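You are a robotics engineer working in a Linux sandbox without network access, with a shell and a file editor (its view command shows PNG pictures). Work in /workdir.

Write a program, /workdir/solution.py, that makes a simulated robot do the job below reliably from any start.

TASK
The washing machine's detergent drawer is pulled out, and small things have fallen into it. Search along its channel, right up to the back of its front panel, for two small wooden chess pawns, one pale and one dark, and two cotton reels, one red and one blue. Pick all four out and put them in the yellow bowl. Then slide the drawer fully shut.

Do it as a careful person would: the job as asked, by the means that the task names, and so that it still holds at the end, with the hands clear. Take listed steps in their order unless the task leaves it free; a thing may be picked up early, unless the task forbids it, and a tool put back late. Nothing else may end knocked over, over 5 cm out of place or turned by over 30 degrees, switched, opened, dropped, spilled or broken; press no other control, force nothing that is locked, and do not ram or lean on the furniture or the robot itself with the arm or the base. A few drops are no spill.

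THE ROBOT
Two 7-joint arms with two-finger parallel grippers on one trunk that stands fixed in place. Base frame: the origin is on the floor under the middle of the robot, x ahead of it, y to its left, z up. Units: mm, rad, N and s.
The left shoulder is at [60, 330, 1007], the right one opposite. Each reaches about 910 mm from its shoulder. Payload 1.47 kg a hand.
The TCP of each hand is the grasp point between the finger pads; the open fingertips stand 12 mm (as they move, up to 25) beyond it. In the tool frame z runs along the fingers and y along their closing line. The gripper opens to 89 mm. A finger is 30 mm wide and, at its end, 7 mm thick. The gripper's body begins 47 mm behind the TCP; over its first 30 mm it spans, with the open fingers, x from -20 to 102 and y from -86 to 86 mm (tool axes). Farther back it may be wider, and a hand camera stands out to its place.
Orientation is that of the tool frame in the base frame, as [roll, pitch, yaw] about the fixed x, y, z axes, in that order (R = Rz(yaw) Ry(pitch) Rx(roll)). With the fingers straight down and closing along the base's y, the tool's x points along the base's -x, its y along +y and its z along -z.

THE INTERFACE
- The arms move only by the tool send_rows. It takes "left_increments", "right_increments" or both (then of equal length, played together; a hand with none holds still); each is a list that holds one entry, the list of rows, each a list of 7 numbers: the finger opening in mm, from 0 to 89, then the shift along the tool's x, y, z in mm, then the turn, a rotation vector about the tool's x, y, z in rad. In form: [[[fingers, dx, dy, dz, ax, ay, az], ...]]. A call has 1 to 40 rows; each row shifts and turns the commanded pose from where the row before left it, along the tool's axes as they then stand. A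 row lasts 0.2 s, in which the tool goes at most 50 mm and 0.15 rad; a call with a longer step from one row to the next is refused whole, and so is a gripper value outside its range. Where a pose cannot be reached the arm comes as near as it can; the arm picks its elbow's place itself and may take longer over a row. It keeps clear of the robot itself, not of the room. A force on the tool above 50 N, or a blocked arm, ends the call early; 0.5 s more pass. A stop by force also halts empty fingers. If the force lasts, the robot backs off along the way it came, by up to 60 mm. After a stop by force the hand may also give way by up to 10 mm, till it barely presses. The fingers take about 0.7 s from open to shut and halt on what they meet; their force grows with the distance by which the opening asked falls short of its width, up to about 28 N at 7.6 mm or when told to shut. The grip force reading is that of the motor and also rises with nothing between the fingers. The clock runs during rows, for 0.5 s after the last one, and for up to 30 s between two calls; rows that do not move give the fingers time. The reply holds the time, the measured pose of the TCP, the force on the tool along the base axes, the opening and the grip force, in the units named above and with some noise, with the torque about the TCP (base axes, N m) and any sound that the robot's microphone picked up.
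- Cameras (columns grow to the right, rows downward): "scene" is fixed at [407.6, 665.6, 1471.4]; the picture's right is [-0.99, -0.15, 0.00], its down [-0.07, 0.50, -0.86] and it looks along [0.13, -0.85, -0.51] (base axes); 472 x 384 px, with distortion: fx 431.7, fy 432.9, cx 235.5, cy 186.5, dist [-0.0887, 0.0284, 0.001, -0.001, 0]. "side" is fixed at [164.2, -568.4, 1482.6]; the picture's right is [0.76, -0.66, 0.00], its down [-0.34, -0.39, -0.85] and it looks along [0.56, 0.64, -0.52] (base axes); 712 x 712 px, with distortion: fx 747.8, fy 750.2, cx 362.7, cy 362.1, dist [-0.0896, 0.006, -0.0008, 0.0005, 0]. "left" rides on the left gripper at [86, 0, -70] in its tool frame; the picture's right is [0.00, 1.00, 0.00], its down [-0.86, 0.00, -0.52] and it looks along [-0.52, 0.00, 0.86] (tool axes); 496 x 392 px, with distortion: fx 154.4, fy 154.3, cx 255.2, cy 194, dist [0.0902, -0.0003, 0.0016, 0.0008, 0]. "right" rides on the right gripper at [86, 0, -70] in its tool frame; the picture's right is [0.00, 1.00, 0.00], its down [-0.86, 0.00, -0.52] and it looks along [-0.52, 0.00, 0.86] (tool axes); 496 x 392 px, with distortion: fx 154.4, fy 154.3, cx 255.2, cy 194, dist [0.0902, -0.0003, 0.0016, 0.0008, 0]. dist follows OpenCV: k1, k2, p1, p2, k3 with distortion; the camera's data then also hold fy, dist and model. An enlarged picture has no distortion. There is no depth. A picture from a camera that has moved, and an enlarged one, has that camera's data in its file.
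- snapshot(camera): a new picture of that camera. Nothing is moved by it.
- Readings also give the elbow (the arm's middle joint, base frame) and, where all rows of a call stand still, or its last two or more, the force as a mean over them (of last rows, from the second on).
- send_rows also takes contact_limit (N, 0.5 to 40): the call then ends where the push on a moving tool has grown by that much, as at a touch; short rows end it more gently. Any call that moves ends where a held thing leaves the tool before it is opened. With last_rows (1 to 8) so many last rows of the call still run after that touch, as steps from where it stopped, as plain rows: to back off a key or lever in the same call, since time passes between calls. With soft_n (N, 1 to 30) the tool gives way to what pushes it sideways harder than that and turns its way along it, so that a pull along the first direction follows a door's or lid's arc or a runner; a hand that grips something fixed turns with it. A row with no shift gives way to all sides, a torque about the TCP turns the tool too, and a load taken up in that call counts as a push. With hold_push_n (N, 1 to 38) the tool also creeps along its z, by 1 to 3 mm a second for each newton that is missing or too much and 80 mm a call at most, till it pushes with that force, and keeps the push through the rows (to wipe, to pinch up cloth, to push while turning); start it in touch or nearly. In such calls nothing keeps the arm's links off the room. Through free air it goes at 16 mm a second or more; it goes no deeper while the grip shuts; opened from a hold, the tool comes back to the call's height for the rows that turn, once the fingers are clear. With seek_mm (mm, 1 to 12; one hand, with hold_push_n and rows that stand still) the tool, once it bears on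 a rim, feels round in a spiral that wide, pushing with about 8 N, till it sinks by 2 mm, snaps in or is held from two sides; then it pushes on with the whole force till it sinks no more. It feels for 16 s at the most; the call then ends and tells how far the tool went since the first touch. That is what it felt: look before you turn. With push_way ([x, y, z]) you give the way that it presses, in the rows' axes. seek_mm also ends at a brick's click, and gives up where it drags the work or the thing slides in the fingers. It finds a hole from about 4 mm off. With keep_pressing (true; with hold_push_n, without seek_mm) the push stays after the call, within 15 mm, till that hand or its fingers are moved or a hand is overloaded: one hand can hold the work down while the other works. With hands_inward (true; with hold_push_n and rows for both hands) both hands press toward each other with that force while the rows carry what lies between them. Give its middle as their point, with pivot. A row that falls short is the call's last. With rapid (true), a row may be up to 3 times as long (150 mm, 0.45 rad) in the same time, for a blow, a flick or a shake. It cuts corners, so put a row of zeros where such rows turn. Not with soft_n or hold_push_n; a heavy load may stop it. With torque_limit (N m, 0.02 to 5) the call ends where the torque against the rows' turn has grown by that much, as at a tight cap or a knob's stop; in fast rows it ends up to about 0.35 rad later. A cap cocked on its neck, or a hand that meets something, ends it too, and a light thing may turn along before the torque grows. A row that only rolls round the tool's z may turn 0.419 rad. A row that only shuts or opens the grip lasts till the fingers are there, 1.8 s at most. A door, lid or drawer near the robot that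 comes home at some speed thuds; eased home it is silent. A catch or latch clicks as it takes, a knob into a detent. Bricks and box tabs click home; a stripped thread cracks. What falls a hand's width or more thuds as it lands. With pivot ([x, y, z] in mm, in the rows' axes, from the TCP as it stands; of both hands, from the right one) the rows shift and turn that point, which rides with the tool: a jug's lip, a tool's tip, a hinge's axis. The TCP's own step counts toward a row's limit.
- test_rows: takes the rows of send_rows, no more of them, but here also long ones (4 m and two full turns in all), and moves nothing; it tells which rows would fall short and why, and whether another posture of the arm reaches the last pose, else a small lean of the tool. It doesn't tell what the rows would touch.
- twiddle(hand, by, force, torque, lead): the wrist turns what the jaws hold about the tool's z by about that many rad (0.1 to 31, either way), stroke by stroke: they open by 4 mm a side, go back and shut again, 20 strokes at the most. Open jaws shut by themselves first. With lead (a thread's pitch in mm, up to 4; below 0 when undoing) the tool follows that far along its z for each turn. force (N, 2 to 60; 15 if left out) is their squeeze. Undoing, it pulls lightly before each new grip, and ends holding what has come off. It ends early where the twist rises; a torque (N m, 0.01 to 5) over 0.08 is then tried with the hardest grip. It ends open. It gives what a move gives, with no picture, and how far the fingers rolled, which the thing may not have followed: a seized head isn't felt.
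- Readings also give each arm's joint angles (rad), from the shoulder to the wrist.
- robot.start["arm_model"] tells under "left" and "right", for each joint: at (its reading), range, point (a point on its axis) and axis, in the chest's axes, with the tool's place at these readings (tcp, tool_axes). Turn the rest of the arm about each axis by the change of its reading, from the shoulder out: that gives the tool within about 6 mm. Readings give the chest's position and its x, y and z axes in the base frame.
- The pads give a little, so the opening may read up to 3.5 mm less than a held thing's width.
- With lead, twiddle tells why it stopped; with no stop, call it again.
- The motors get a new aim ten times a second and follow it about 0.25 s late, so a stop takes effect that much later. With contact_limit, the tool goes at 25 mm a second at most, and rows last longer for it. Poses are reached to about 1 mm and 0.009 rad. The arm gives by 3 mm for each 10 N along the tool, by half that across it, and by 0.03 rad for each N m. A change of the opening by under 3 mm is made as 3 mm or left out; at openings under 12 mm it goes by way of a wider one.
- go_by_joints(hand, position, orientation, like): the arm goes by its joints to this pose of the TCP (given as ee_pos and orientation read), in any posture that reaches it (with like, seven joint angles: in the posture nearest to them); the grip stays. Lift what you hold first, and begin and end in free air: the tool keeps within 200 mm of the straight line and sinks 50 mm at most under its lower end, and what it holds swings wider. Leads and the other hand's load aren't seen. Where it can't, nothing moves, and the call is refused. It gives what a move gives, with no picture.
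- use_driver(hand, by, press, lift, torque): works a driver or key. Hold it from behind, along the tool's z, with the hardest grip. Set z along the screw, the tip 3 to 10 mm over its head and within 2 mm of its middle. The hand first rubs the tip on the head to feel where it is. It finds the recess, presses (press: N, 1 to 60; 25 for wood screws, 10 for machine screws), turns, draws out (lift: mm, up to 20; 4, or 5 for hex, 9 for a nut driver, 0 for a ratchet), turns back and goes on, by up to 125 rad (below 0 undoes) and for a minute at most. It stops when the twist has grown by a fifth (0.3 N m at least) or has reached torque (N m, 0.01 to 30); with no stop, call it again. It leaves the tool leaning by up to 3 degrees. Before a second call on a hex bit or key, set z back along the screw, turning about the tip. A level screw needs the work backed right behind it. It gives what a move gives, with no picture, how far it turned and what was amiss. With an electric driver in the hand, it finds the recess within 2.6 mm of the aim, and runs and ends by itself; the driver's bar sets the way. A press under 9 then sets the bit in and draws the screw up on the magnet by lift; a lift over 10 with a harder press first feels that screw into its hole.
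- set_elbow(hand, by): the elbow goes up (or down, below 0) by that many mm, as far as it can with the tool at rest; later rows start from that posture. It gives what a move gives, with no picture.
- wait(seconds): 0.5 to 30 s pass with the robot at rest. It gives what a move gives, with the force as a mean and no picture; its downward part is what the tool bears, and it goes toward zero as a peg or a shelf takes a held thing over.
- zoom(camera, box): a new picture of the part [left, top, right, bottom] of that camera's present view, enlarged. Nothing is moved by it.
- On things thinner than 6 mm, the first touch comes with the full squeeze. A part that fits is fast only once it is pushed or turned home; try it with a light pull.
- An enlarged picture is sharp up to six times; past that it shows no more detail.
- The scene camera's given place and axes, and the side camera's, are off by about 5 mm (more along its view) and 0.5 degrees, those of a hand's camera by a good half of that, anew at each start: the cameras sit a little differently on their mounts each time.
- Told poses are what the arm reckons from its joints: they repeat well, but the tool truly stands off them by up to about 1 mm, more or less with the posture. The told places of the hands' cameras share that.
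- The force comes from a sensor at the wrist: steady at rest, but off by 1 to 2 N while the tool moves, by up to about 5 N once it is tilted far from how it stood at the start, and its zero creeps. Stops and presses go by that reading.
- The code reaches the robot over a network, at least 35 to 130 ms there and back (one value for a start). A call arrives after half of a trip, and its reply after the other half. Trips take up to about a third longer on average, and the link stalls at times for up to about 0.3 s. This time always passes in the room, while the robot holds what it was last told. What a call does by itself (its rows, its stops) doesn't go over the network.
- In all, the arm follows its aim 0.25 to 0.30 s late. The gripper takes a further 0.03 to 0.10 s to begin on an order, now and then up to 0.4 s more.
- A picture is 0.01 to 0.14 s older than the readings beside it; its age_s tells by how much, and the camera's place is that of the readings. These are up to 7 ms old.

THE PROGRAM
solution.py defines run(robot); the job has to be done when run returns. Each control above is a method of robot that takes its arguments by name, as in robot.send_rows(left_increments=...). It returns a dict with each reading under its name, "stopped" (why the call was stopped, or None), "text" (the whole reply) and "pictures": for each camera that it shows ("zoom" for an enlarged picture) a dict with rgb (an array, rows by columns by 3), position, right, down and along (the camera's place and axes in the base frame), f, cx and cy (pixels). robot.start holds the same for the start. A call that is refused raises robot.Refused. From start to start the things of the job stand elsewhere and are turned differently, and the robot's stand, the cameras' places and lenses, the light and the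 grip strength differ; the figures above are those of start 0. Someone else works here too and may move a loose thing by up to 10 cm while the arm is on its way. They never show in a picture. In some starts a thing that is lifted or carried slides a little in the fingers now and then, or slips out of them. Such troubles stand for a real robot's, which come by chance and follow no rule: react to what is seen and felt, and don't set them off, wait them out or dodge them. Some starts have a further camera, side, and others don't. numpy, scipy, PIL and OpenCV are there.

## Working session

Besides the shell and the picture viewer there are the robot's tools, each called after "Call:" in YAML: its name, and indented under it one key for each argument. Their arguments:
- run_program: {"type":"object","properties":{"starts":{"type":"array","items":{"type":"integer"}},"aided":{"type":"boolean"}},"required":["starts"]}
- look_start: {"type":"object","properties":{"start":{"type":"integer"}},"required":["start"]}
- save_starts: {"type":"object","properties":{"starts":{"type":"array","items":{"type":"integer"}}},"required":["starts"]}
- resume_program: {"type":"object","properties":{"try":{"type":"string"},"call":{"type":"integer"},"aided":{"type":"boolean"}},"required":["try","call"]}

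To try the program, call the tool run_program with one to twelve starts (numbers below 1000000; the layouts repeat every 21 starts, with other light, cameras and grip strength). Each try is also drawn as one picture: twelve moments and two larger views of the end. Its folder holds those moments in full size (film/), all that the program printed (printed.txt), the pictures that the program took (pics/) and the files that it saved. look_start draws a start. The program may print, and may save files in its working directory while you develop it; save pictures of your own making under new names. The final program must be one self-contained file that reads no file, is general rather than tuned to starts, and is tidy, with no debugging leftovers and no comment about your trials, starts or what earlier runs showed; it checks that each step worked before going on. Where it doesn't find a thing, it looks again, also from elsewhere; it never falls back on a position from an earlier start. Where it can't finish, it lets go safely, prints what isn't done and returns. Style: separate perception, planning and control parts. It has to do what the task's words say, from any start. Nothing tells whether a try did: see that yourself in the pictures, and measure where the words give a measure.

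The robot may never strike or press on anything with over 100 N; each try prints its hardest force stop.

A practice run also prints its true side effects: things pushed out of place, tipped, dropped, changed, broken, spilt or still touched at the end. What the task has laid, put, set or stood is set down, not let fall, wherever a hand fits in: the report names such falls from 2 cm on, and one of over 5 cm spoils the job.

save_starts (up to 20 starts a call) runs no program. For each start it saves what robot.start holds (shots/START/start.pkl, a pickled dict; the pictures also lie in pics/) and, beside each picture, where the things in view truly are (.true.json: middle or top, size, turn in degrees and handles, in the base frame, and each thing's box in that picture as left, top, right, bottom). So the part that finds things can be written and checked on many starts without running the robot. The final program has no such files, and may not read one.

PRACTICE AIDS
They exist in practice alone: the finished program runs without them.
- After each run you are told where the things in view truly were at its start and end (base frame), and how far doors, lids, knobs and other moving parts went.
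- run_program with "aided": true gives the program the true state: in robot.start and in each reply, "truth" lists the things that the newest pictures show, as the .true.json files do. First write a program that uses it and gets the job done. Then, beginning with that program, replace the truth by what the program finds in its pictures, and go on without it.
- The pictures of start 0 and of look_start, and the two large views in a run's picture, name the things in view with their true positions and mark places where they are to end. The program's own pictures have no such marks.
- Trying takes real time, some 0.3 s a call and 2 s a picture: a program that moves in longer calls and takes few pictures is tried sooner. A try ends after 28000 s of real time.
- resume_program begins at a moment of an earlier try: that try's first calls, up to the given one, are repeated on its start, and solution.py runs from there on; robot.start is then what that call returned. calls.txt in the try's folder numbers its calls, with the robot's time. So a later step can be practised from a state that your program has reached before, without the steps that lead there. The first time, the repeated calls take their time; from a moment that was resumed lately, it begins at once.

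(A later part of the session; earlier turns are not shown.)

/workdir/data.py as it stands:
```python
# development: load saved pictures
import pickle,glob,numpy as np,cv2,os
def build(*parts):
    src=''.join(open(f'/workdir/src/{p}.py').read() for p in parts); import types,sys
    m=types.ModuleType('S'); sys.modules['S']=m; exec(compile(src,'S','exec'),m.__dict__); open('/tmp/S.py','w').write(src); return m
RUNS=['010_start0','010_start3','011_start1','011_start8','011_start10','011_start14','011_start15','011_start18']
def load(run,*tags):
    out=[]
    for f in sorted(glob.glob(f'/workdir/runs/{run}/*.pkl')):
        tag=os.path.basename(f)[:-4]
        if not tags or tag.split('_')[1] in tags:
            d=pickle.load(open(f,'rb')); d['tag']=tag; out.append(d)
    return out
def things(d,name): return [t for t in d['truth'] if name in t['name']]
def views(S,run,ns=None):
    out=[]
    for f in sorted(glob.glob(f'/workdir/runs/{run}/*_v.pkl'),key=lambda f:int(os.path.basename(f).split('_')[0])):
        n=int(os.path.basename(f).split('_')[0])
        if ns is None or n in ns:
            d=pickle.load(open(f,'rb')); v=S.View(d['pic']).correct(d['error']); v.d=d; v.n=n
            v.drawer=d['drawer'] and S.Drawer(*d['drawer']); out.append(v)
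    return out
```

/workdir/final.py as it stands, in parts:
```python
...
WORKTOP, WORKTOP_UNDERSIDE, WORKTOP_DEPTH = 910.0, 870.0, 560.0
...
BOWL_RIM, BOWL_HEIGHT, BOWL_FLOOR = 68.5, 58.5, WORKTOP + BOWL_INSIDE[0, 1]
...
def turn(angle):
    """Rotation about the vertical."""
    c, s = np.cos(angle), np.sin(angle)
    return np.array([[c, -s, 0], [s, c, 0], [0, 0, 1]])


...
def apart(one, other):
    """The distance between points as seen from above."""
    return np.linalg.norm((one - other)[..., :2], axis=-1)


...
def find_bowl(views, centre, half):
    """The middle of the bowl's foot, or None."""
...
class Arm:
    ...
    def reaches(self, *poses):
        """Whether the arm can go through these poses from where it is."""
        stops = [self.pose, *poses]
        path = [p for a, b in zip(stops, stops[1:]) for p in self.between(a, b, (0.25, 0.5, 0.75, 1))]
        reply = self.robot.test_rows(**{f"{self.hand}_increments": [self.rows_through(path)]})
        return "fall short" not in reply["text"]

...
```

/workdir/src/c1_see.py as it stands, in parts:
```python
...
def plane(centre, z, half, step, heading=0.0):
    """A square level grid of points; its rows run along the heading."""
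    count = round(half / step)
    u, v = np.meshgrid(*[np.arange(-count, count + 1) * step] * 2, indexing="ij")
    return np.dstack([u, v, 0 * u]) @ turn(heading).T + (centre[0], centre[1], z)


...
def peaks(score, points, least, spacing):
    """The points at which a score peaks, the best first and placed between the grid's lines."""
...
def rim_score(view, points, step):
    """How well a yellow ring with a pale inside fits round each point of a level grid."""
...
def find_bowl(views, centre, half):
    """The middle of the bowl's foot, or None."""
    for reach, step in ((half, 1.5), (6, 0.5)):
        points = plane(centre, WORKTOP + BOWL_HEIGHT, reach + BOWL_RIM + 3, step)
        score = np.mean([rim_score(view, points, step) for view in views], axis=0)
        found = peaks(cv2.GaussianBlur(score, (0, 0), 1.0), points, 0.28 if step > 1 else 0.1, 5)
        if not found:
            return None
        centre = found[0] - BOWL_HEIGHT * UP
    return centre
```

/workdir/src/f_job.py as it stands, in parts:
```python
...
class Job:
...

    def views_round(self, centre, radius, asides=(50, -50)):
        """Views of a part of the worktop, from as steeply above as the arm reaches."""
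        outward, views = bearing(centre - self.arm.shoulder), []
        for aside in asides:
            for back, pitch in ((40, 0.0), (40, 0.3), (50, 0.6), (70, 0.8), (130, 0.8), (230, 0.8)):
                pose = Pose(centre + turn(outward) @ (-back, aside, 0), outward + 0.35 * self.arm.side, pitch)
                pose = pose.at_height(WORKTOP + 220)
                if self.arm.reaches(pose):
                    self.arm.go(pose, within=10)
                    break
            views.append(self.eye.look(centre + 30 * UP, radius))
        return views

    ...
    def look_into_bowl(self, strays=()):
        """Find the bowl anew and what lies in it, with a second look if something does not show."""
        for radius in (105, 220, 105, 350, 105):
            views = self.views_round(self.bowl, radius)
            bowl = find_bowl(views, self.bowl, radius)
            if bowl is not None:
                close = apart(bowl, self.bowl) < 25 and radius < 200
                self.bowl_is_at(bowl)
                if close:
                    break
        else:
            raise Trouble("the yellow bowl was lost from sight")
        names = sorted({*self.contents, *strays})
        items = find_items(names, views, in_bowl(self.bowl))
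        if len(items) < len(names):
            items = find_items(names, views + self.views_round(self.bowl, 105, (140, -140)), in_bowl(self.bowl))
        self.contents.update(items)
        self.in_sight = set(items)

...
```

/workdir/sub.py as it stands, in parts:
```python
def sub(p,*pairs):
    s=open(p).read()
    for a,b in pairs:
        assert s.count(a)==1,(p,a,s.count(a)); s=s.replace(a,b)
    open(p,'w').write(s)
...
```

```bash
cd /workdir && cat src/c2_items.py src/d_plan.py src/e_control.py
```

```text
@dataclass(frozen=True)
class Place:
    """Where to look for items: the height they rest at, and which lines of sight lead there."""
    floor: float
    shows: Callable


def in_channel(drawer):
    def shows(view, rays):
        def at(z):
            return np.moveaxis(drawer.to_own(view.at_height(rays, z)), -1, 0)
        u, v, _ = at(WALL_TOP)
        return ((np.abs(v) < CHANNEL_HALF) & (u > CHANNEL_START) & (at(PANEL_TOP)[0] > 1)
                & (at(LINTEL)[0] < drawer.edge + LINTEL_SETBACK - 2) & (at(WORKTOP_UNDERSIDE)[0] < drawer.edge - 2))
    return Place(CHANNEL_FLOOR, shows)


def in_bowl(bowl):
    return Place(BOWL_FLOOR,
                 lambda view, rays: apart(view.at_height(rays, WORKTOP + BOWL_HEIGHT), bowl) < BOWL_RIM - 5)


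def on_worktop(drawer, bowl):
    def shows(view, rays):
        u = drawer.to_own(view.at_height(rays, WORKTOP + 20))[..., 0] - drawer.edge
        beside = [apart(view.at_height(rays, WORKTOP + z), bowl) > radius + 7 for radius, z in BOWL_INSIDE[1:]]
        return (u > -20) & (u < WORKTOP_DEPTH) & np.all(beside, axis=0)
    return Place(WORKTOP, shows)


class Evidence:
    """What one view shows of a place: the pixels that have each item's colour, and the bare ones."""

    def __init__(self, view, place):
        self.view = view
        pixels = np.dstack(np.meshgrid(*map(np.arange, view.pale.shape[::-1])))
        rays = view.rays(pixels)
        inside = place.shows(view, rays) & (rays[..., 2] < -0.2)
        distance = (place.floor + 20 - view.position[2]) / np.minimum(rays[..., 2], -0.2)
        self.pixel_size = distance * (rays @ view.axes[:, 2]) ** 1.5 / view.focal
        logs = np.log(cv2.GaussianBlur(view.rgb, (0, 0), 1.0) + 4)
        tints = np.dstack([logs[..., 0] - logs[..., 1], logs[..., 1] - logs[..., 2], logs.max(axis=2)])
        ground = np.median(tints[inside], axis=0) if inside.any() else 0
        red, yellow, light = np.moveaxis(tints - ground, 2, 0)
        size = np.median(self.pixel_size)

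        def tidied(mask, gaps, specks):
            mask = cv2.morphologyEx(mask.astype(np.uint8), cv2.MORPH_OPEN, disc(1))
            mask = cv2.morphologyEx(mask, cv2.MORPH_CLOSE, disc(round(gaps / size))) & inside
            return cv2.morphologyEx(mask, cv2.MORPH_OPEN, disc(round(specks / size)))

        bright = {"blue reel": (red + yellow < -0.15) & (yellow < -0.07),
                  "pale pawn": (yellow > 0.15) & (yellow > 1.15 * red) & (red > 0.03) & (light > -1.3),
                  "red reel": (red > 0.2) & (yellow < 0.2 * red + 0.01) & (light + 2.5 * red > -0.1)}
        self.masks = {name: tidied(mask, 0.8, 1.0) for name, mask in bright.items()}
        fringes = cv2.dilate(np.max(list(self.masks.values()), axis=0), disc(round(1.0 / size)))
        brown = (red + 0.5 * yellow > 0.27 + 0.2 * light) & (red > 0.015) & (light < -0.45)
        self.masks["dark pawn"] = tidied(brown & (fringes == 0), 2.2, 2.0)
        self.bare = self.plain = inside & ~np.any(list(self.masks.values()), axis=0)

    def allow_for(self, items):
        """What these items cover is not bare: something else may be hidden there."""
        self.bare = self.plain.copy()
        for item in items:
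            self.bare &= 0 == silhouette(item, item.rings(item.profile, 14), self.view,
                                         np.zeros(2), self.bare.shape, flanges=True)

    def blobs(self, name):
        """The patches of an item's colour that are about its size or less: (area, line of sight)."""
        _, _, stats, centres = cv2.connectedComponentsWithStats(self.masks[name])
        areas = stats[1:, cv2.CC_STAT_AREA] * self.pixel_size[tuple(centres[1:, ::-1].astype(int).T)] ** 2
        return [(area, self.view.rays(centre)) for area, centre in zip(areas, centres[1:]) if 20 < area < 2200]

    def window(self, name, around):
        """The part of the picture round a point: its corner, and its own, bare and other pixels in mm2."""
        rows, columns = self.bare.shape
        x, y = np.clip(self.view.project(around), 0, (columns - 1, rows - 1)).astype(int)
        half = int(55 / self.pixel_size[y, x])
        left, top = max(x - half, 0), max(y - half, 0)
        part = np.s_[top:y + half, left:x + half]
        own, bare = self.masks[name][part] > 0, self.bare[part]
        return np.array([left, top]), np.float32([own, bare, ~own & ~bare]) * np.float32(self.pixel_size[y, x] ** 2)


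def silhouette(item, rings, view, corner, shape, flanges=False):
    """The pixels that the item's coloured part covers; with flanges, those that all of it covers."""
    rings = np.clip((view.project(rings) - corner) * 8, -8000, 8000).astype(np.int32)
    parts = [(k, 1) for k in range(len(rings) - 1)]
    if item.profile is REEL and not flanges:
        parts = [(2, 1), (4 if (view.position - item.middle) @ item.axis > 0 else 0, 0)]
    mask = np.zeros(shape, np.uint8)
    for k, value in parts:
        cv2.fillConvexPoly(mask, cv2.convexHull(rings[k:k + 2].reshape(-1, 2)), value, shift=3)
    return mask


def climb(score, start, free, steps):
    """Compass search over the free entries of start. Returns the best score and where it is."""
    best = (score(start), start)
    for step in steps:
        for _ in range(8):
            before = best[0]
            for move in np.vstack([np.eye(len(start))[free], -np.eye(len(start))[free]]) * step:
                best = max(best, (score(best[1] + move), best[1] + move), key=lambda pair: pair[0])
            if best[0] == before:
                break
    return best


def fit_item(name, seen, near, floor, solids):
    """The pose, standing, lying or leaning, whose outline best fits the item's colour near a point.

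    It keeps out of the solids, which are other items. Returns the item, the area of its colour
    that this explains, and the shares of that colour explained and of the outline filled.
    """
    profile, lever = PROFILES[name], 20.0
    windows = [(evidence.view, *evidence.window(name, near)) for evidence in seen]
    gains = [np.tensordot(np.float32([1, -0.8, -0.1]), layers, 1) for _, _, layers in windows]

    def posed(x):
        """x holds the middle's x and y, the gap under the item, and its bearing and lean times lever."""
        lean = x[4] / lever
        axis = np.cos(lean) * UP + np.sin(lean) * level(x[3] / lever)
        lowest = np.min(profile[:, 0] * axis[2] - profile[:, 1] * abs(np.sin(lean)))
        foot = x[:3] - axis * profile[-1, 0] / 2
        return Item(name, np.append(foot[:2], floor + x[2] - lowest), axis)

    def outlines(item):
        rings = item.rings(profile, 14)
        return [silhouette(item, rings, view, corner, layers.shape[1:]) for view, corner, layers in windows]

    def score(x):
        item = posed(x)
        covered = sum(cv2.mean(gain, mask)[0] * cv2.countNonZero(mask) for gain, mask in zip(gains, outlines(item)))
        return covered - 2 * abs(x[2]) - 30 * max(-x[2], 0) - 20 * sum(item.overlap(other) for other in solids)

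    def starts(lean, count, span=2 * np.pi):
        return [np.array([near[0], near[1], 0, span * k / count * lever, lean * lever]) for k in range(count)]

    def best_of(guesses, free, keep):
        rough = sorted((climb(score, x, [0, 1], (7, 3)) for x in guesses), key=lambda pair: -pair[0])
        return max((climb(score, x, free, (3, 1.5, 0.6, 0.25)) for _, x in rough[:keep]), key=lambda pair: pair[0])

    standing = best_of(starts(0, 1), [0, 1], 1)
    lying = best_of(starts(np.pi / 2, 6, np.pi) if profile is REEL else starts(PAWN_LYING, 10), [0, 1, 3], 2)
    leaning = best_of([standing[1], lying[1], *starts(0.4, 5), *starts(1.0, 8)], [0, 1, 2, 3, 4], 3)
    margin = 0.06 * abs(leaning[0])
    item = posed(max((standing[0] + 1.5 * margin, standing[1]), (lying[0] + margin, lying[1]), leaning,
                     key=lambda pair: pair[0])[1])
    own, bare, _ = sum(layers[:, mask > 0].sum(axis=1) for (_, _, layers), mask in zip(windows, outlines(item)))
    return item, own, own / (sum(layers[0].sum() for _, _, layers in windows) + 1), own / (own + bare + 1)


def likely_spots(name, seen, floor):
    """Where the largest patches of an item's colour lie."""
    blobs = [(area, evidence.view.at_height(ray, floor + 18))
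             for evidence in seen for area, ray in evidence.blobs(name)]
    spots = []
    for _, spot in sorted(blobs, key=lambda blob: -blob[0]):
        if all(apart(spot, other) > 30 for other in spots):
            spots.append(spot)
    return spots[:4]


def find_items(names, views, place):
    """Those of the named items that the views show in a place, by name."""
    seen, found, merits = [Evidence(view, place) for view in views], {}, Counter()

    def fit(name, solid):
        others = [item for item in found.values() if item.name != name]
        for evidence in seen:
            evidence.allow_for(others)
        fits = [fit_item(name, seen, spot, place.floor, others * solid)
                for spot in likely_spots(name, seen, place.floor)]
        fits = [(area * explained * filled, item) for item, area, explained, filled in fits
                if area > 40 and min(explained, filled) > 0.55
                and all(np.linalg.norm(item.middle - other.middle) > 15 for other in others)]
        if fits:
            merits[name], found[name] = max(fits, key=lambda pair: pair[0])

    def rank(name):
        """Shadows can pass for the dark pawn, so it comes last; of the rest, the most clearly seen first."""
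        return name == "dark pawn", -sum(area for evidence in seen for area, _ in evidence.blobs(name))

    for name in sorted(names, key=rank):
        fit(name, solid=False)
    # Things that stand close hide each other, so those are fitted again, the least clearly seen first.
    for name in sorted(names, key=merits.__getitem__) if found else []:
        if name not in found or any(0 < apart(found[name].middle, other.middle) < 42 for other in found.values()):
            fit(name, solid=True)
    return found


def find_in_channel(names, views, drawer):
    """As find_items, with standing reels placed more exactly by their white tops."""
    found = find_items(names, views, in_channel(drawer))
    for name, item in found.items():
        if item.profile is REEL and item.axis[2] > 0.99 and drawer.to_own(item.foot)[0] < drawer.edge - 15:
            tops = [top for view in views for top in find_reel_tops(view, item.foot, 3)
                    if apart(top, item.foot) < 3]
            if tops:
                found[name] = Item(name, np.append(np.mean(tops, axis=0)[:2], CHANNEL_FLOOR), UP)
    return found


# =============================================================================
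# Planning
# =============================================================================

class Relief:
    """The height of everything near one place. The hand always comes straight down."""

    CELL, SIZE = 0.5, 960

    def __init__(self, around, drawer, bowl, items):
        self.around, self.grown = around, {}
        self.to_cells = turn(drawer.heading)[:, :2] / self.CELL
        steps = (np.arange(self.SIZE) - self.SIZE // 2) * self.CELL
        u, v, _ = drawer.to_own(around)
        self.heights = furniture_height(*np.meshgrid(u + steps, v + steps, indexing="ij"),
                                        drawer, bowl).astype(np.float32)
        for item in items:
            if apart(item.middle, around) < 190:
                points = item.surface(0.35)
                np.maximum.at(self.heights.reshape(-1), self.cells(points), points[:, 2])

    def strides(self, offsets):
        return np.rint(offsets @ self.to_cells).astype(int) @ (self.SIZE, 1)

    def cells(self, points):
        return self.strides(points - self.around) + (self.SIZE + 1) * (self.SIZE // 2)

    def lowest(self, points, places, clearance):
        """For each place, the least z to which the points may be lowered there."""
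        if clearance not in self.grown:
            size = 2 * round(clearance / self.CELL) + 1
            disc = cv2.getStructuringElement(cv2.MORPH_ELLIPSE, (size, size))
            self.grown[clearance] = cv2.dilate(self.heights, disc) + min(clearance, 2.0)
        under = self.grown[clearance].take(self.cells(places)[:, None] + self.strides(points), mode="clip")
        return (under - points[:, 2].astype(np.float32)).max(axis=1)

    def lowest_hand(self, axes, gap, places, clearance):
        return np.maximum(self.lowest(finger_points(gap) @ axes.T, places, clearance),
                          self.lowest(body_points(gap) @ axes.T, places, clearance + 2))


def furniture_height(u, v, drawer, bowl):
    """The height of the drawer, the worktop and the bowl at (u, v)."""
    z = np.full(np.shape(u), CHANNEL_FLOOR)
    z[(u >= 0) & (np.abs(v) <= CHANNEL_HALF + WALL_THICK)
      & ((u <= CHANNEL_START) | (np.abs(v) >= CHANNEL_HALF))] = WALL_TOP
    z[(u >= -PANEL_THICK) & (u <= 0) & (v >= PANEL_SIDES[0]) & (v <= PANEL_SIDES[1])] = PANEL_TOP
    z[u >= drawer.edge] = WORKTOP
    centre = drawer.to_own(bowl)
    radius = np.hypot(u - centre[0], v - centre[1])
    return np.where(radius <= BOWL_INSIDE[-1, 0], WORKTOP + np.interp(radius, *BOWL_INSIDE.T), z)


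@dataclass(frozen=True)
class Grasp:
    pose: Pose
    opening: float
    width: float
    clearance: float
    bite: float     # how far the gripped spot lies inside the pads' edges
    merit: float

    @property
    def firm(self):
        return self.bite >= 6.0 and self.clearance >= 2.0 and self.width > 15


def grip_sites(item, headings):
    """Where an item can be pinched: (spot, width, useful depth, tool headings, worth)."""
    def along(height):
        return item.foot + item.axis * height

    reel = item.profile is REEL
    if item.upright:
        if reel:
            return [(along(45), 30.0, 20.0, headings, 0.0)]
        return [(along(24.3), 18.0, 13.0, headings, 0.0), (along(32), 14.0, 6.0, headings, -1.0)]
    lie = bearing(item.axis)

    def near(offset, spread):
        turned = [lie + offset + k * np.pi + d for k in range(-2, 3) for d in (-spread, 0, spread)]
        return [h for h in turned if headings[0] <= h <= headings[-1]]

    if reel:
        return [(along(24), 28.0, 12.0, near(0, 0.12), 0.0),
                (along(12), 29.0, 12.0, near(0, 0.12), -1.0),
                (along(36), 29.0, 12.0, near(0, 0.12), -1.0),
                (along(24), 48.0, 12.0, near(np.pi / 2, 0.1), -1.0)]
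    return [(along(4), 26.0, 11.0, near(0, 0.2), 0.0), (along(24.3), 18.0, 8.0, near(0, 0.2), -0.5),
            (along(19), 42.5, 8.0, near(np.pi / 2, 0.1), -2.0)]


def plan_grasps(item, relief, headings, pitches, best_heading, best_pitch):
    """Grasps that fit, the best first: deep, centred and with room round the fingers."""
    grasps = []
    offsets = np.arange(-18, 18.1, 1.5)
    for clearance in (4.0, 3.0, 2.0, 1.5):
        for spot, width, depth, site_headings, worth in grip_sites(item, headings):
            opening, tip = width + 2 * clearance + 1.5, fingertip(width)
            for heading in site_headings:
                for pitch in pitches:
                    axes = Pose(spot, heading, pitch).axes
                    wanted = spot - axes[:, 2] * (tip - depth) + offsets[:, None] * axes[:, 0]
                    floor = relief.lowest_hand(axes, opening, wanted, clearance) + tip - fingertip(opening)
                    places = np.column_stack([wanted[:, :2], np.maximum(wanted[:, 2], floor)])
                    x, _, z = ((spot - places) @ axes).T
                    bite = np.minimum(PAD_HALF - np.abs(x), tip - z)
                    merit = (np.minimum(bite, 9) + 0.15 * (tip - z) - 0.08 * np.abs(x) + worth
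                             - 6 / clearance - 1.5 * abs(heading - best_heading)
                             - 2.5 * abs(pitch - best_pitch))
                    k = np.argmax(merit)
                    if bite[k] >= 2.5:
                        grasps.append(Grasp(Pose(places[k], heading, pitch), opening, width,
                                            clearance, bite[k], merit[k]))
        if clearance <= 3 and any(g.bite >= 8 for g in grasps):
            break
    return sorted(grasps, key=lambda g: -g.merit)


def plan_drags(item, others, drawer, relief, headings):
    """Ways to draw an item out into the open with the shut fingertips on its top.

    The relief must not hold the item itself. Each way is (touching pose, shift), the best first.
    """
    spots = grid(item.middle, 18, 18, 2, drawer.heading)
    u, v, _ = drawer.to_own(spots).T
    way = np.linalg.norm(spots - item.middle, axis=1)
    reach = np.ptp(drawer.to_own(item.surface(4.0)), axis=0) / 2
    room = 21 if item.upright else 32
    cramped = (np.maximum(reach[0] + room - u, 0) + 0.6 * np.maximum(u - (drawer.edge - 15 - room), 0)
               + np.maximum(np.abs(v) - (CHANNEL_HALF - reach[1] - room), 0))
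    for other in others:
        cramped += np.maximum(38 - np.linalg.norm(spots - other.middle, axis=1), 0)
    shift = spots[np.argmin(cramped + 0.3 * way + 100 * (way < 10))] - item.middle

    points = item.surface(1.0)
    top = points[points[:, 2] > points[:, 2].max() - 0.4]
    flat, forward = item.upright and item.profile is REEL, shift / np.linalg.norm(shift)
    wanted = top.mean(axis=0) - 8 * forward * flat
    spots = wanted[None]
    if flat:    # touched ahead of its middle, a standing reel would tip rather than slide
        offsets = grid(np.zeros(3), 10, 10, 2, drawer.heading)
        spots = top.mean(axis=0) + offsets[(np.linalg.norm(offsets, axis=1) < 11) & (offsets @ forward < 1)]
    drags = []
    for heading in headings:
        for pitch in (0.0, 0.3, 0.45, 0.6, 0.75):
            axes = Pose(wanted, heading, pitch).axes
            for x in ([PAD_HALF] if pitch else [-9, -5, 0, 5, 9]):
                places = spots - axes @ (x, 0, fingertip(0))
                for clearance in (4.0, 2.0):
                    floor = np.max([relief.lowest_hand(axes, 0, places + share * shift, clearance)
                                    for share in (0, 0.5, 1)], axis=0)
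                    cost = (np.linalg.norm(spots - wanted, axis=1) + (2 if flat else 10) * pitch
                            + 0.15 * abs(x) + 3 * abs(heading - drawer.heading) - 2 * clearance)
                    cost[floor > places[:, 2] - 1] = np.inf
                    if np.isfinite(cost.min()):
                        drags.append((cost.min(), Pose(places[cost.argmin()], heading, pitch)))
    return [(pose, shift) for _, pose in sorted(drags, key=lambda d: d[0])]


def place_in_bowl(item, contents, bowl, heading):
    """Where an item should go so that the fingers fit in for the rest: pawns in one file, reels in another."""
    ahead = -1 if any(other.profile is item.profile for other in contents) else 1
    return bowl + turn(heading) @ ((17 * ahead, 17, 0) if item.profile is REEL else (15 * ahead, -25, 0))


def plan_setting_down(held, release_gap, ways, wanted, relief, blocked):
    """Ways to set the held item down in the bowl, the lowest and roomiest first: (its height there, pose).

    The item is given in the tool frame, the ways are poses over the bowl's middle,
    and blocked lists (spot, height) where the hand has stopped short before.
    """
    plans = []
    for way in ways:
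        spots = grid(way.position, 42, 42, 3, way.heading)
        spots = spots[apart(spots, way.position) < 43]
        item = held.moved(way.axes, np.zeros(3))
        points, places = item.surface(3.0), spots - item.middle
        rest = relief.lowest(points, places, 0.0)
        z = np.maximum(rest, relief.lowest_hand(way.axes, release_gap, places, 2.0))
        height = z + points[:, 2].min() - BOWL_FLOOR
        for spot, least in blocked:
            height = np.maximum(height, least * (apart(spots, spot) < 13))
        crowding = sum(np.minimum(relief.lowest(points, places, room) - 2 - rest, 15) for room in (2.0, 5.0))
        cost = (0.7 * height + 3 * np.maximum(height - 19, 0) + 0.3 * (z - rest) + 0.1 * crowding
                + 0.6 * apart(spots, wanted) + 6 * way.pitch + 20 * min(1 - abs(item.axis[2]), abs(item.axis[2])))
        ahead = (spots - way.position) @ level(way.heading)
        for k in {np.argmin(cost + 1000 * (ahead > reach)) for reach in (45, 10, -12)}:
            plans.append((cost[k], height[k], replace(way, position=np.append(places[k, :2], z[k]))))
    return [(height, pose) for _, height, pose in sorted(plans, key=lambda plan: plan[0])]


def grid(centre, half_u, half_v, step, heading):
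    u, v = np.meshgrid(np.arange(-half_u, half_u + 0.1, step), np.arange(-half_v, half_v + 0.1, step))
    return centre + np.column_stack([u.ravel(), v.ravel(), 0 * u.ravel()]) @ turn(heading).T


def lifted(pose, gap, held=None):
    """The pose straight over this one in which the hand and its load pass over everything."""
    points = [finger_points(gap), body_points(gap)] + ([held.surface(4.0)] if held else [])
    return pose.at_height(WORKTOP + BOWL_HEIGHT + 20 - (np.vstack(points) @ pose.axes[2]).min())


def at_panel(drawer, pitch, past):
    """The pose in which the shut fingertips stand that far past the front of the drawer's panel."""
    ahead = (finger_points(0) @ Pose(UP, 0.0, pitch).axes[0]).max()
    return Pose(drawer.to_base((past - PANEL_THICK - ahead, 0, PANEL_TOP - 8)), drawer.heading, pitch)


# =============================================================================
# Control
# =============================================================================

class Arm:
    """One arm, moved along straight lines that start and end gently."""

    ROW_TIME, MOST_ROWS, TURN_SPEED = 0.2, 38, 0.6
    GOOD_POSTURE = [1.1, -0.3, -0.4, 1.8, -0.1, 1.6, -2.2]    # the elbow up, the wrist free to reach inward

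    def __init__(self, robot, hand):
        self.robot, self.hand = robot, hand
        self.side = 1.0 if hand == "left" else -1.0
        self.shoulder = (np.array(robot.start["chest position"])
                         + robot.start["arm_model"][hand]["point"][0])
        self.heading, self.usual_joints = 0.0, None
        self.take(robot.start)
        self.asked_gap = min(self.gap, 89.0)

    def take(self, reply):
        self.position = np.array(reply[f"{self.hand}_ee_pos"], float)
        self.axes = Rotation.from_euler("xyz", reply[f"{self.hand}_orientation"]).as_matrix()
        self.gap = reply[f"{self.hand}_finger_gap"]
        self.joints = np.array(reply[f"{self.hand}_joint angles"], float)
        change = bearing(self.axes[:, 1]) - np.pi / 2 - self.heading
        self.heading += (change + np.pi) % (2 * np.pi) - np.pi
        return reply.get("stopped")

    @property
    def pose(self):
        pitch = np.arctan2(self.axes[:, 2] @ level(self.heading), -self.axes[2, 2])
        return Pose(self.position, self.heading, float(pitch))

    def rows_through(self, poses):
        rows, position, axes = [], self.position, self.axes
        for pose in poses:
            rows.append([float(self.asked_gap), *((pose.position - position) @ axes).tolist(),
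                         *Rotation.from_matrix(axes.T @ pose.axes).as_rotvec().tolist()])
            position, axes = pose.position, pose.axes
        return rows

    def send(self, rows, **limits):
        return self.take(self.robot.send_rows(**{f"{self.hand}_increments": [rows]}, **limits))

    def still(self, count):
        return [[float(self.asked_gap), 0, 0, 0, 0, 0, 0]] * count

    @staticmethod
    def between(start, end, shares):
        return [Pose(start.position + s * (end.position - start.position),
                     start.heading + s * (end.heading - start.heading),
                     start.pitch + s * (end.pitch - start.pitch)) for s in shares]

    def reaches(self, *poses):
        """Whether the arm can go through these poses from where it is."""
        stops = [self.pose, *poses]
        path = [p for a, b in zip(stops, stops[1:]) for p in self.between(a, b, (0.25, 0.5, 0.75, 1))]
        reply = self.robot.test_rows(**{f"{self.hand}_increments": [self.rows_through(path)]})
        return "fall short" not in reply["text"]

    def move(self, goal, speed=200.0, touch=None):
        """Go straight to the goal. Returns why the move was stopped, or None."""
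        start = self.pose
        swing = np.hypot(goal.heading - start.heading, goal.pitch - start.pitch)
        seconds = max(np.linalg.norm(goal.position - start.position) / speed, swing / self.TURN_SPEED)
        count = int((1.0 if touch else 1.5) * seconds / self.ROW_TIME) + 1
        s = np.arange(1, count + 1) / count
        rows = self.rows_through(self.between(start, goal, s if touch else s * s * (3 - 2 * s)))
        limits = {"contact_limit": touch} if touch else {}
        for first in range(0, count, self.MOST_ROWS):
            last = first + self.MOST_ROWS >= count
            stopped = self.send(rows[first:first + self.MOST_ROWS] + self.still(2 * last), **limits)
            if stopped:
                return stopped
        return None

    def go(self, goal, speed=200.0, within=3.0):
        """Move through free air and correct what is left over. Returns whether it got there."""
        for _ in range(3):
            if self.move(goal, speed):
                return False
            askew = Rotation.from_matrix(self.axes.T @ goal.axes).magnitude()
            if np.linalg.norm(goal.position - self.position) < within and askew < 0.012 * within + 0.004:
                return True
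        return bool(np.linalg.norm(goal.position - self.position) < 2 * within + 1 and askew < 0.06)

    def unwind(self, pose):
        """Go by the joints to a pose high in free air, and into a good posture there."""
        with suppress(self.robot.Refused):
            self.take(self.robot.go_by_joints(
                hand=self.hand, position=pose.position.tolist(), like=self.GOOD_POSTURE,
                orientation=Rotation.from_matrix(pose.axes).as_euler("xyz").tolist()))

    def keep_posture(self):
        """Round trips make the joints drift. At a pose that the arm keeps coming back to, undo that."""
        if self.usual_joints is None or np.abs(self.joints - self.usual_joints).max() > 0.6:
            pose = self.pose
            self.go(pose.shifted(90 * UP), within=10)
            self.unwind(self.pose)
            self.go(pose, within=10)
            self.usual_joints = self.joints

    def stroke(self, direction, steps):
        """Go along a direction by these lengths, one to a row."""
        self.send(self.rows_through([self.pose.shifted(direction * d) for d in np.cumsum(steps)]) + self.still(2))

    def grip(self, gap):
        self.asked_gap = gap
        self.send(self.still(4))


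class Eye:
    """The camera on an arm's hand."""

    def __init__(self, robot, arm):
        self.robot, self.arm = robot, arm
        self.lens = robot.start["pictures"][arm.hand]
        view = View(self.lens)
        self.mount, self.mount_axes = (view.position - arm.position) @ arm.axes, arm.axes.T @ view.axes
        self.mount_error = np.zeros(6)

    def go(self, position, heading, pitch):
        """Take the camera, not the TCP, to a position."""
        pose = Pose(position, heading, pitch)
        self.arm.go(pose.shifted(-pose.axes @ self.mount), within=10)

    def look(self, centre, radius):
        """An enlarged view of a level circle."""
        circle = centre + radius * np.array([level(a) for a in np.linspace(0, 2 * np.pi, 24)])
        local = ((circle - self.arm.position) @ self.arm.axes - self.mount) @ self.mount_axes
        flat = np.clip(local[:, :2] / np.maximum(local[:, 2:], 1), -1.6, 1.6)
        flat *= 1 + self.lens["dist"][0] * np.sum(flat ** 2, axis=1, keepdims=True)
        size = np.array(self.lens["rgb"].shape[1::-1]) - 1
        pixels = np.clip(flat * self.lens["f"] + (self.lens["cx"], self.lens["cy"]), 0, size)
        half = size / 2 * np.clip((np.ptp(pixels, axis=0) / size).max(), 1 / 6, 1)
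        middle = np.clip((pixels.min(axis=0) + pixels.max(axis=0)) / 2, half, size - half)
        box = [int(round(x)) for x in (*(middle - half), *(middle + half))]
        return View(self.robot.zoom(camera=self.arm.hand, box=box)["pictures"]["zoom"]).correct(self.mount_error)
```

```bash
cd /workdir && cat > t12.py <<'E'
from data import *
import sys
S=build('a_head','b_shapes','c1_see','c2_items','d_plan')
V=views(S,'032_start45',range(20,31))
for v in V: print(v.n, v.d['bowl'].round(), v.d['radius'], v.position.round(), v.rgb.shape)
for a in range(1,11,2):
    r=V[a].d['radius']; print(V[a].n, r, S.find_bowl(V[a:a+2],V[a].d['bowl'],r))
ims=[cv2.resize(v.rgb.astype('u1'),(400,316)) for v in V]+[np.zeros((316,400,3),'u1')]
cv2.imwrite('pics/m.png',np.vstack([np.hstack(ims[k:k+4]) for k in (0,4,8)])[...,::-1])
E
python t12.py
```

```text
20 [487. -31. 910.] 110 [ 400.    8. 1114.] (388, 496, 3)
21 [487. -31. 910.] 105 [ 410.   64. 1204.] (388, 496, 3)
22 [487. -31. 910.] 105 [ 346.  -12. 1204.] (388, 496, 3)
23 [487. -31. 910.] 220 [ 411.   64. 1203.] (388, 496, 3)
24 [487. -31. 910.] 220 [ 346.  -12. 1204.] (388, 496, 3)
25 [487. -31. 910.] 105 [ 410.   64. 1203.] (388, 496, 3)
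26 [487. -31. 910.] 105 [ 346.  -12. 1204.] (388, 496, 3)
27 [487. -31. 910.] 350 [ 410.   64. 1204.] (388, 496, 3)
28 [487. -31. 910.] 350 [ 346.  -12. 1204.] (388, 496, 3)
29 [487. -31. 910.] 105 [ 411.   64. 1204.] (388, 496, 3)
30 [487. -31. 910.] 105 [ 346.  -12. 1204.] (388, 496, 3)
21 105 None
23 220 None
25 105 None
27 350 None
29 105 None
```

View /workdir/pics/m.png

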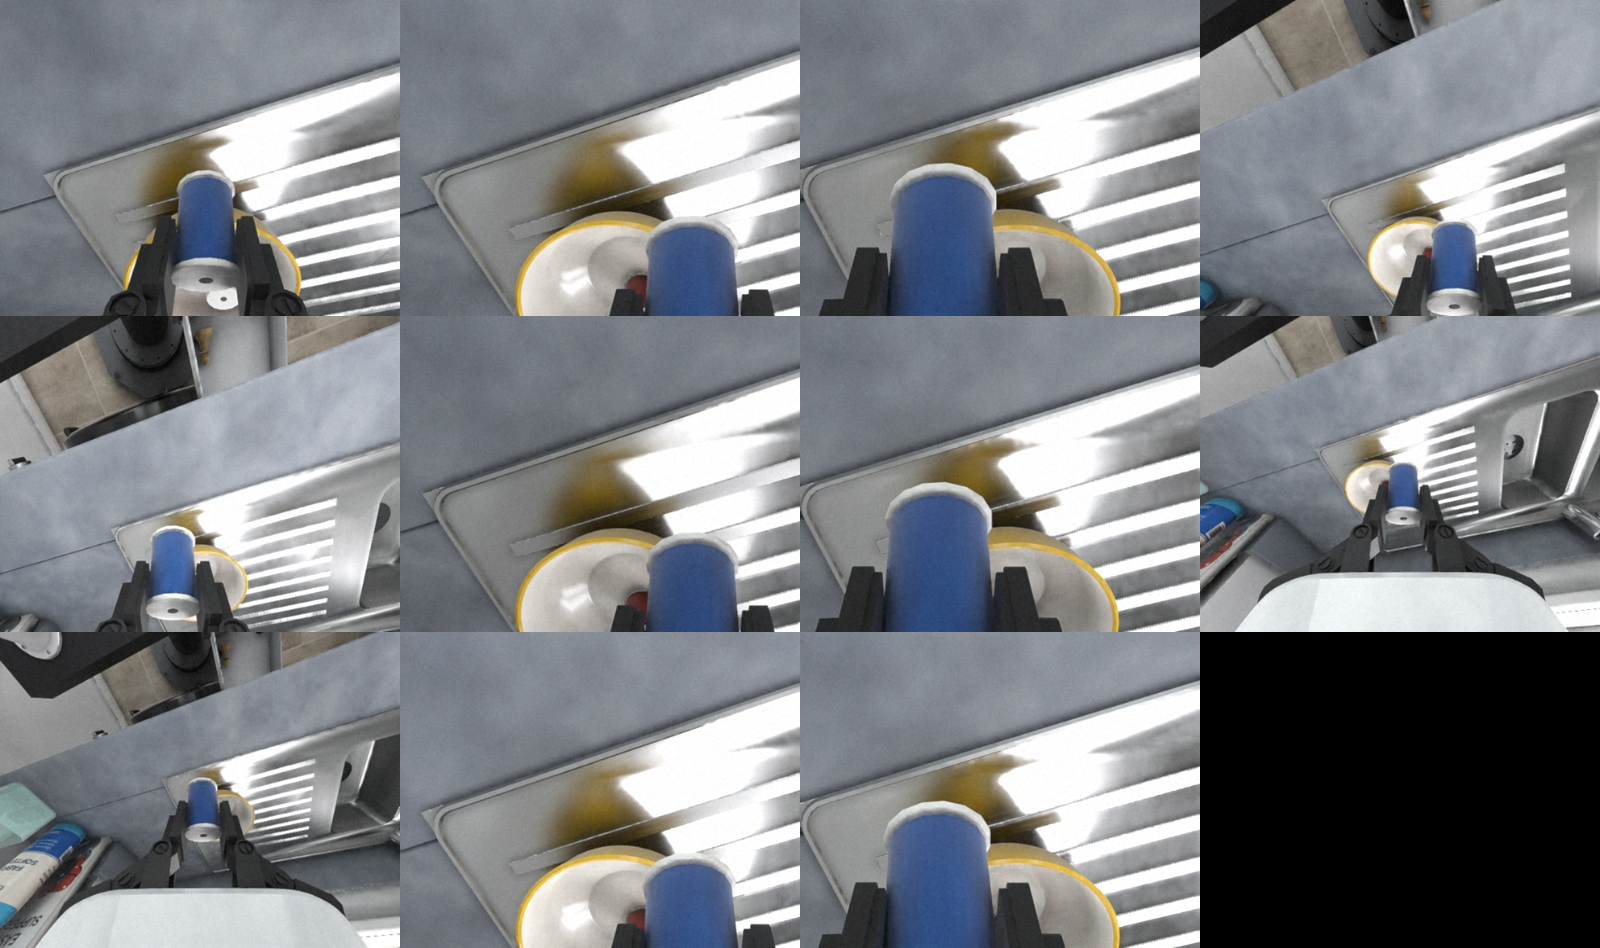

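```bash
cd /workdir && cat sub.py && python - <<'E'
from sub import *
sub('src/c1_see.py',("""    for reach, step in ((half, 1.5), (6, 0.5)):
        points = plane(centre, WORKTOP + BOWL_HEIGHT, reach + BOWL_RIM + 3, step)
        score = np.mean([rim_score(view, points, step) for view in views], axis=0)
        found = peaks(cv2.GaussianBlur(score, (0, 0), 1.0), points, 0.28 if step > 1 else 0.1, 5)
""","""    for reach, step, combined, least in ((half, 1.5, np.max, 0.28), (6, 0.5, np.mean, 0.1)):
        points = plane(centre, WORKTOP + BOWL_HEIGHT, reach + BOWL_RIM + 3, step)
        score = combined([rim_score(view, points, step) for view in views], axis=0)
        found = peaks(cv2.GaussianBlur(score, (0, 0), 1.0), points, least, 5)
"""))
sub('src/f_job.py',("""        for radius in (105, 220, 105, 350, 105):
            views = self.views_round(self.bowl, radius)
""","""        for radius, aside in ((105, 50), (220, 150), (105, 50), (350, 220), (105, 80), (105, 110)):
            views = self.views_round(self.bowl, radius, aside)
"""),
("def views_round(self, centre, radius, asides=(50, -50)):","def views_round(self, centre, radius, aside=50):"),
('"""Views of a part of the worktop, from as steeply above as the arm reaches."""','"""Views of a part of the worktop from either side, from as steeply above as the arm reaches."""'),
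("        for aside in asides:\n            for back, pitch in","        for left in (aside, -aside):\n            for back, pitch in"),
("turn(outward) @ (-back, aside, 0)","turn(outward) @ (-back, left, 0)"),
("self.views_round(self.bowl, 105, (140, -140))","self.views_round(self.bowl, 105, 140)"))
E
python t12.py | tail -5
cat > t13.py <<'E'
from data import *
import sys
S=build('a_head','b_shapes','c1_see','c2_items','d_plan')
# rim scores: best peak near the bowl and best peak elsewhere, per single view
for run in sorted(glob.glob('runs/026_*'))[:12]+['runs/032_start45']:
    V=[v for v in views(S,os.path.basename(run)) if v.d['radius'] in (105,220,350)]
    out=[]
    for v in V[:4] if '026' in run else V:
        b=v.d['bowl']; P=S.plane(b,S.WORKTOP+S.BOWL_HEIGHT,300,1.5); s=cv2.GaussianBlur(S.rim_score(v,P,1.5),(0,0),1.0)
        k=np.unravel_index(s.argmax(),s.shape); far=S.apart(P,P[k])>20
        out.append('%.2f/%.2f'%(s.max(),s[far].max()))
    print(run,*out)
E
python t13.py
```

```text
def sub(p,*pairs):
    s=open(p).read()
    for a,b in pairs:
        assert s.count(a)==1,(p,a,s.count(a)); s=s.replace(a,b)
    open(p,'w').write(s)
def between(p,a,b,new):
    s=open(p).read(); i=s.index(a); j=s.index(b,i); open(p,'w').write(s[:i]+new+s[j:])
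21 105 None
23 220 [568.99088175 -49.94556671 910.        ]
25 105 None
27 350 None
29 105 None
runs/026_start34 0.65/0.09 0.71/0.08 0.64/0.09 0.71/0.08
runs/026_start37 0.63/0.12 0.62/0.09 0.64/0.09 0.61/0.09
runs/026_start38 0.67/0.14 0.67/0.12 0.66/0.14 0.65/0.12
runs/026_start40 0.58/0.08 0.62/0.08 0.58/0.09 0.63/0.08
runs/026_start41 0.68/0.09 0.67/0.10 0.68/0.09 0.66/0.10
runs/026_start43 0.67/0.12 0.67/0.10 0.66/0.09 0.65/0.10
runs/026_start45 0.54/0.08 0.54/0.10 0.54/0.08 0.55/0.09
runs/026_start50 0.67/0.08 0.65/0.09 0.69/0.10 0.65/0.09
runs/026_start52 0.60/0.09 0.59/0.09 0.60/0.09 0.60/0.10
runs/026_start53 0.60/0.08 0.59/0.08 0.60/0.08 0.60/0.09
runs/026_start56 0.59/0.09 0.66/0.09 0.61/0.09 0.66/0.09
runs/026_start57 0.67/0.12 0.63/0.14 0.64/0.12 0.56/0.11
runs/032_start45 0.51/0.08 0.54/0.09 0.26/0.07 0.23/0.10 0.33/0.08 0.28/0.11 0.26/0.07 0.23/0.10 0.26/0.06 0.19/0.10 0.26/0.07 0.23/0.10
```

```bash
cd /workdir && ls shots | head -50 | tr '\n' ' '; python - <<'E'
import json,glob,numpy as np,os
for s in sorted(glob.glob('shots/*'))[:45]:
    T={}
    for f in glob.glob(s+'/**/*.true.json',recursive=True):
        j=json.load(open(f))
        j=j if isinstance(j,list) else j.get('things',j)
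        for t in j: T[t['name']]=t
    if s.endswith('500003'): 
        for t in T.values(): print(t)
E
```

```text
0 1 10 11 12 13 14 15 16 17 18 19 2 20 21 22 23 24 25 26 27 28 29 3 30 31 32 33 34 35 36 37 38 39 4 5 500003 500004 500005 500006 500007 500008 500009 500010 500011 500012 500013 500014 500015 500016 {'name': 'chess pawn', 'centre': [294.0, 104.0, 780.0], 'size': [26.0, 26.0, 40.0], 'yaw': 59.0, 'tilt': 0, 'foot_top_z': [760.0, 800.0], 'box': [223, 108, 233, 119]}
{'name': 'cereal bowl', 'centre': [615.0, -105.0, 940.0], 'size': [144.0, 140.0, 59.0], 'yaw': 15.0, 'tilt': 0, 'foot_top_z': [910.0, 969.0], 'box': [114, 225, 170, 269]}
{'name': 'cotton reel', 'centre': [338.0, 92.0, 784.0], 'size': [30.0, 30.0, 48.0], 'yaw': -91.0, 'tilt': 0, 'foot_top_z': [760.0, 808.0], 'box': [217, 125, 230, 139]}
{'name': 'detergent drawer', 'centre': [294.0, 65.0, 780.0], 'handles': [[234.0, 66.0, 756.0]], 'moves': 'slides', 'axis': [-1.0, 0.02, 0.0], 'now': 130.0, 'shut_open': [0.0, 130.0], 'box': [167, 81, 245, 152]}
{'name': 'washing machine delay button', 'centre': [370.0, -127.0, 752.0], 'handles': [[368.0, -127.0, 752.0]], 'moves': 'slides', 'axis': [1.0, -0.02, 0.0], 'now': -0.0, 'shut_open': [0.0, 2.0], 'box': [150, 138, 159, 142]}
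{'name': 'washing machine speed button', 'centre': [369.0, -192.0, 752.0], 'handles': [[367.0, -192.0, 752.0]], 'moves': 'slides', 'axis': [1.0, -0.02, 0.0], 'now': -0.0, 'shut_open': [0.0, 2.0], 'box': [127, 137, 136, 140]}
```

View /workdir/runs/032_start45/film.png

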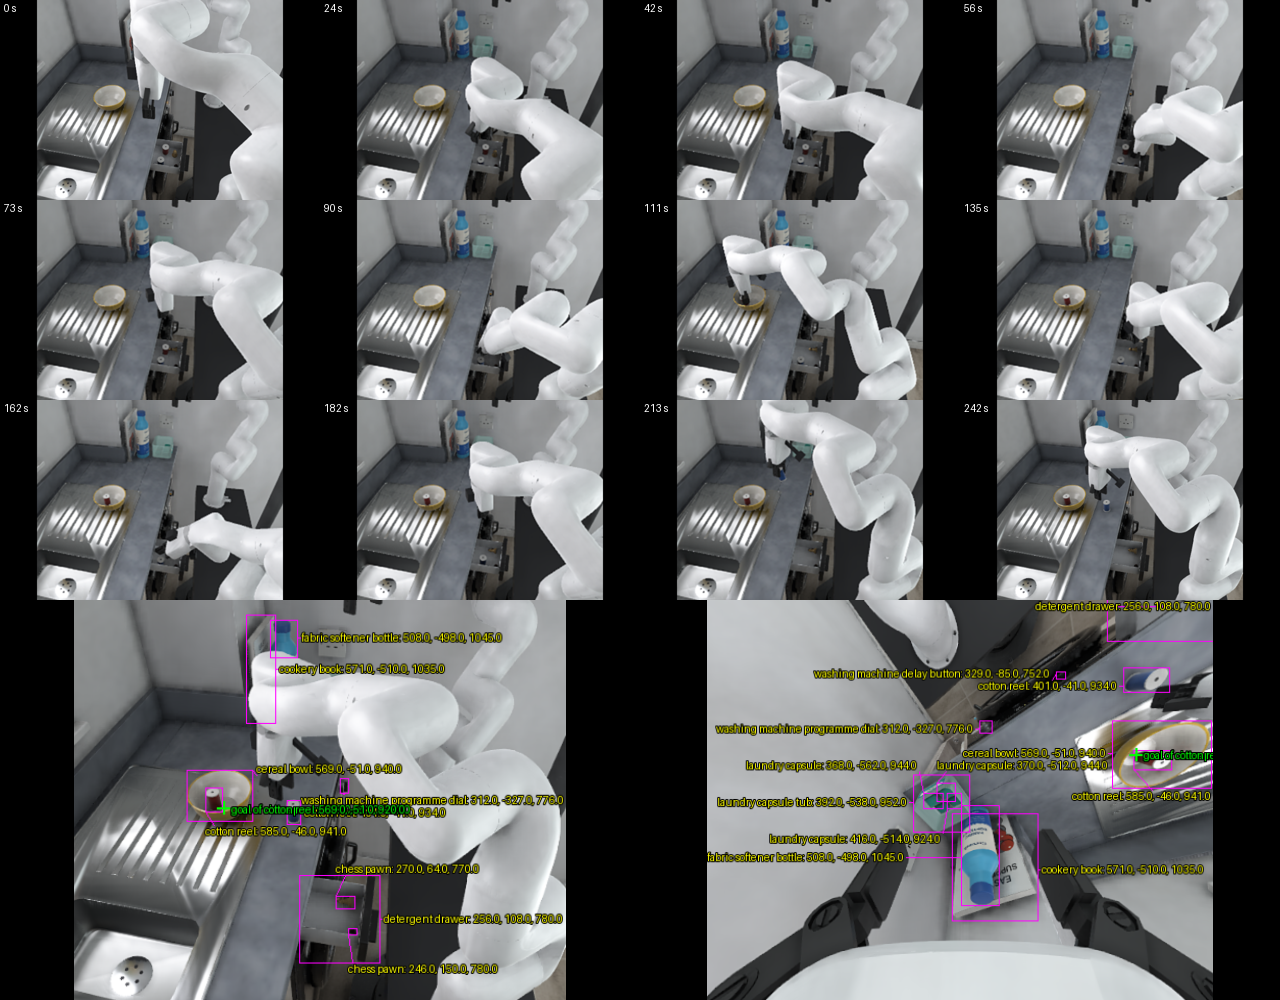

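```bash
cd /workdir && python - <<'E'
import json,glob,numpy as np,os
L={}
for s in sorted(glob.glob('shots/*')):
    n=int(os.path.basename(s))
    T={}
    for f in glob.glob(s+'/**/*.true.json',recursive=True):
        j=json.load(open(f))
        j=j if isinstance(j,list) else j.get('things',j)
        for t in j: T[t['name']]=t
    if 'cereal bowl' not in T: continue
    b=np.array(T['cereal bowl']['centre'])
    tall=sorted((round(np.linalg.norm((np.array(t['centre'])-b)[:2])),t['name'],t['foot_top_z'][1]) for t in T.values() if 'foot_top_z' in t and t['foot_top_z'][1]>1000)
    if tall and (n%21 not in L or tall[0]<L[n%21][0]): L[n%21]=tall[:2]
for k in sorted(L): print(k,L[k])
E
```

```text
(no output)
```

```bash
cd /workdir && python - <<'E'
import json,glob,numpy as np,os,collections
C=collections.Counter()
for f in glob.glob('shots/**/*.true.json',recursive=True):
    j=json.load(open(f)); j=j if isinstance(j,list) else j.get('things',j)
    for t in j: C[t['name'],str(t.get('foot_top_z'))]+=1
print(C)
E
ls runs/026_start34 runs/026_start34/film | head -70 | tr '\n' ' '; ls runs/026_start34/pics | head -5
```

```text
Counter({('chess pawn', '[760.0, 800.0]'): 480, ('cotton reel', '[760.0, 808.0]'): 480, ('cereal bowl', '[910.0, 969.0]'): 240, ('detergent drawer', 'None'): 240, ('washing machine delay button', 'None'): 64, ('washing machine speed button', 'None'): 40, ('washing machine start button', 'None'): 24, ('washing machine programme dial', 'None'): 4})
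runs/026_start34: 00_v.pkl 01_v.pkl 02_v.pkl 03_v.pkl 04_v.pkl 05_v.pkl 06_v.pkl 07_v.pkl 08_v.pkl 09_v.pkl 10_v.pkl 11_v.pkl 12_v.pkl 13_v.pkl 14_v.pkl 15_v.pkl 16_v.pkl 17_v.pkl 18_v.pkl 19_v.pkl 20_v.pkl 21_v.pkl 22_v.pkl 23_v.pkl 24_v.pkl 25_v.pkl 26_v.pkl 27_v.pkl 28_v.pkl 29_v.pkl 30_v.pkl calls.txt film film.png pics printed.txt solution.py  runs/026_start34/film: 00_0s.png 01_23s.png 02_41s.png 03_62s.png 04_82s.png 05_100s.png 06_111s.png 07_135s.png 08_161s.png 09_194s.png 10_230s.png 11_270s.png 000_left.json
000_left.png
000_right.json
000_right.png
000_scene.json
```

```bash
cd /workdir && python - <<'E'
import glob,cv2,numpy as np,os
ims={}
for d in sorted(glob.glob('runs/0[12]*_start*')):
    n=int(d.split('start')[1])%21
    f=sorted(glob.glob(d+'/film/*.png'))
    if len(f)>6: ims[n]=(d,f)
print(len(ims)); print(ims[0][1])
out=[]
for n in sorted(ims):
    im=cv2.resize(cv2.imread(ims[n][1][2]),(320,260)); cv2.putText(im,str(n),(5,20),0,0.7,(0,0,255),2); out.append(im)
while len(out)%6: out.append(out[0]*0)
cv2.imwrite('pics/m.png',np.vstack([np.hstack(out[k:k+6]) for k in range(0,len(out),6)]))
E
```

```text
21
['runs/029_start21/film/00_0s.png', 'runs/029_start21/film/01_29s.png', 'runs/029_start21/film/02_66s.png', 'runs/029_start21/film/03_91s.png', 'runs/029_start21/film/04_120s.png', 'runs/029_start21/film/05_172s.png', 'runs/029_start21/film/06_217s.png', 'runs/029_start21/film/07_302s.png', 'runs/029_start21/film/08_377s.png', 'runs/029_start21/film/09_469s.png', 'runs/029_start21/film/10_645s.png', 'runs/029_start21/film/11_708s.png']
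```

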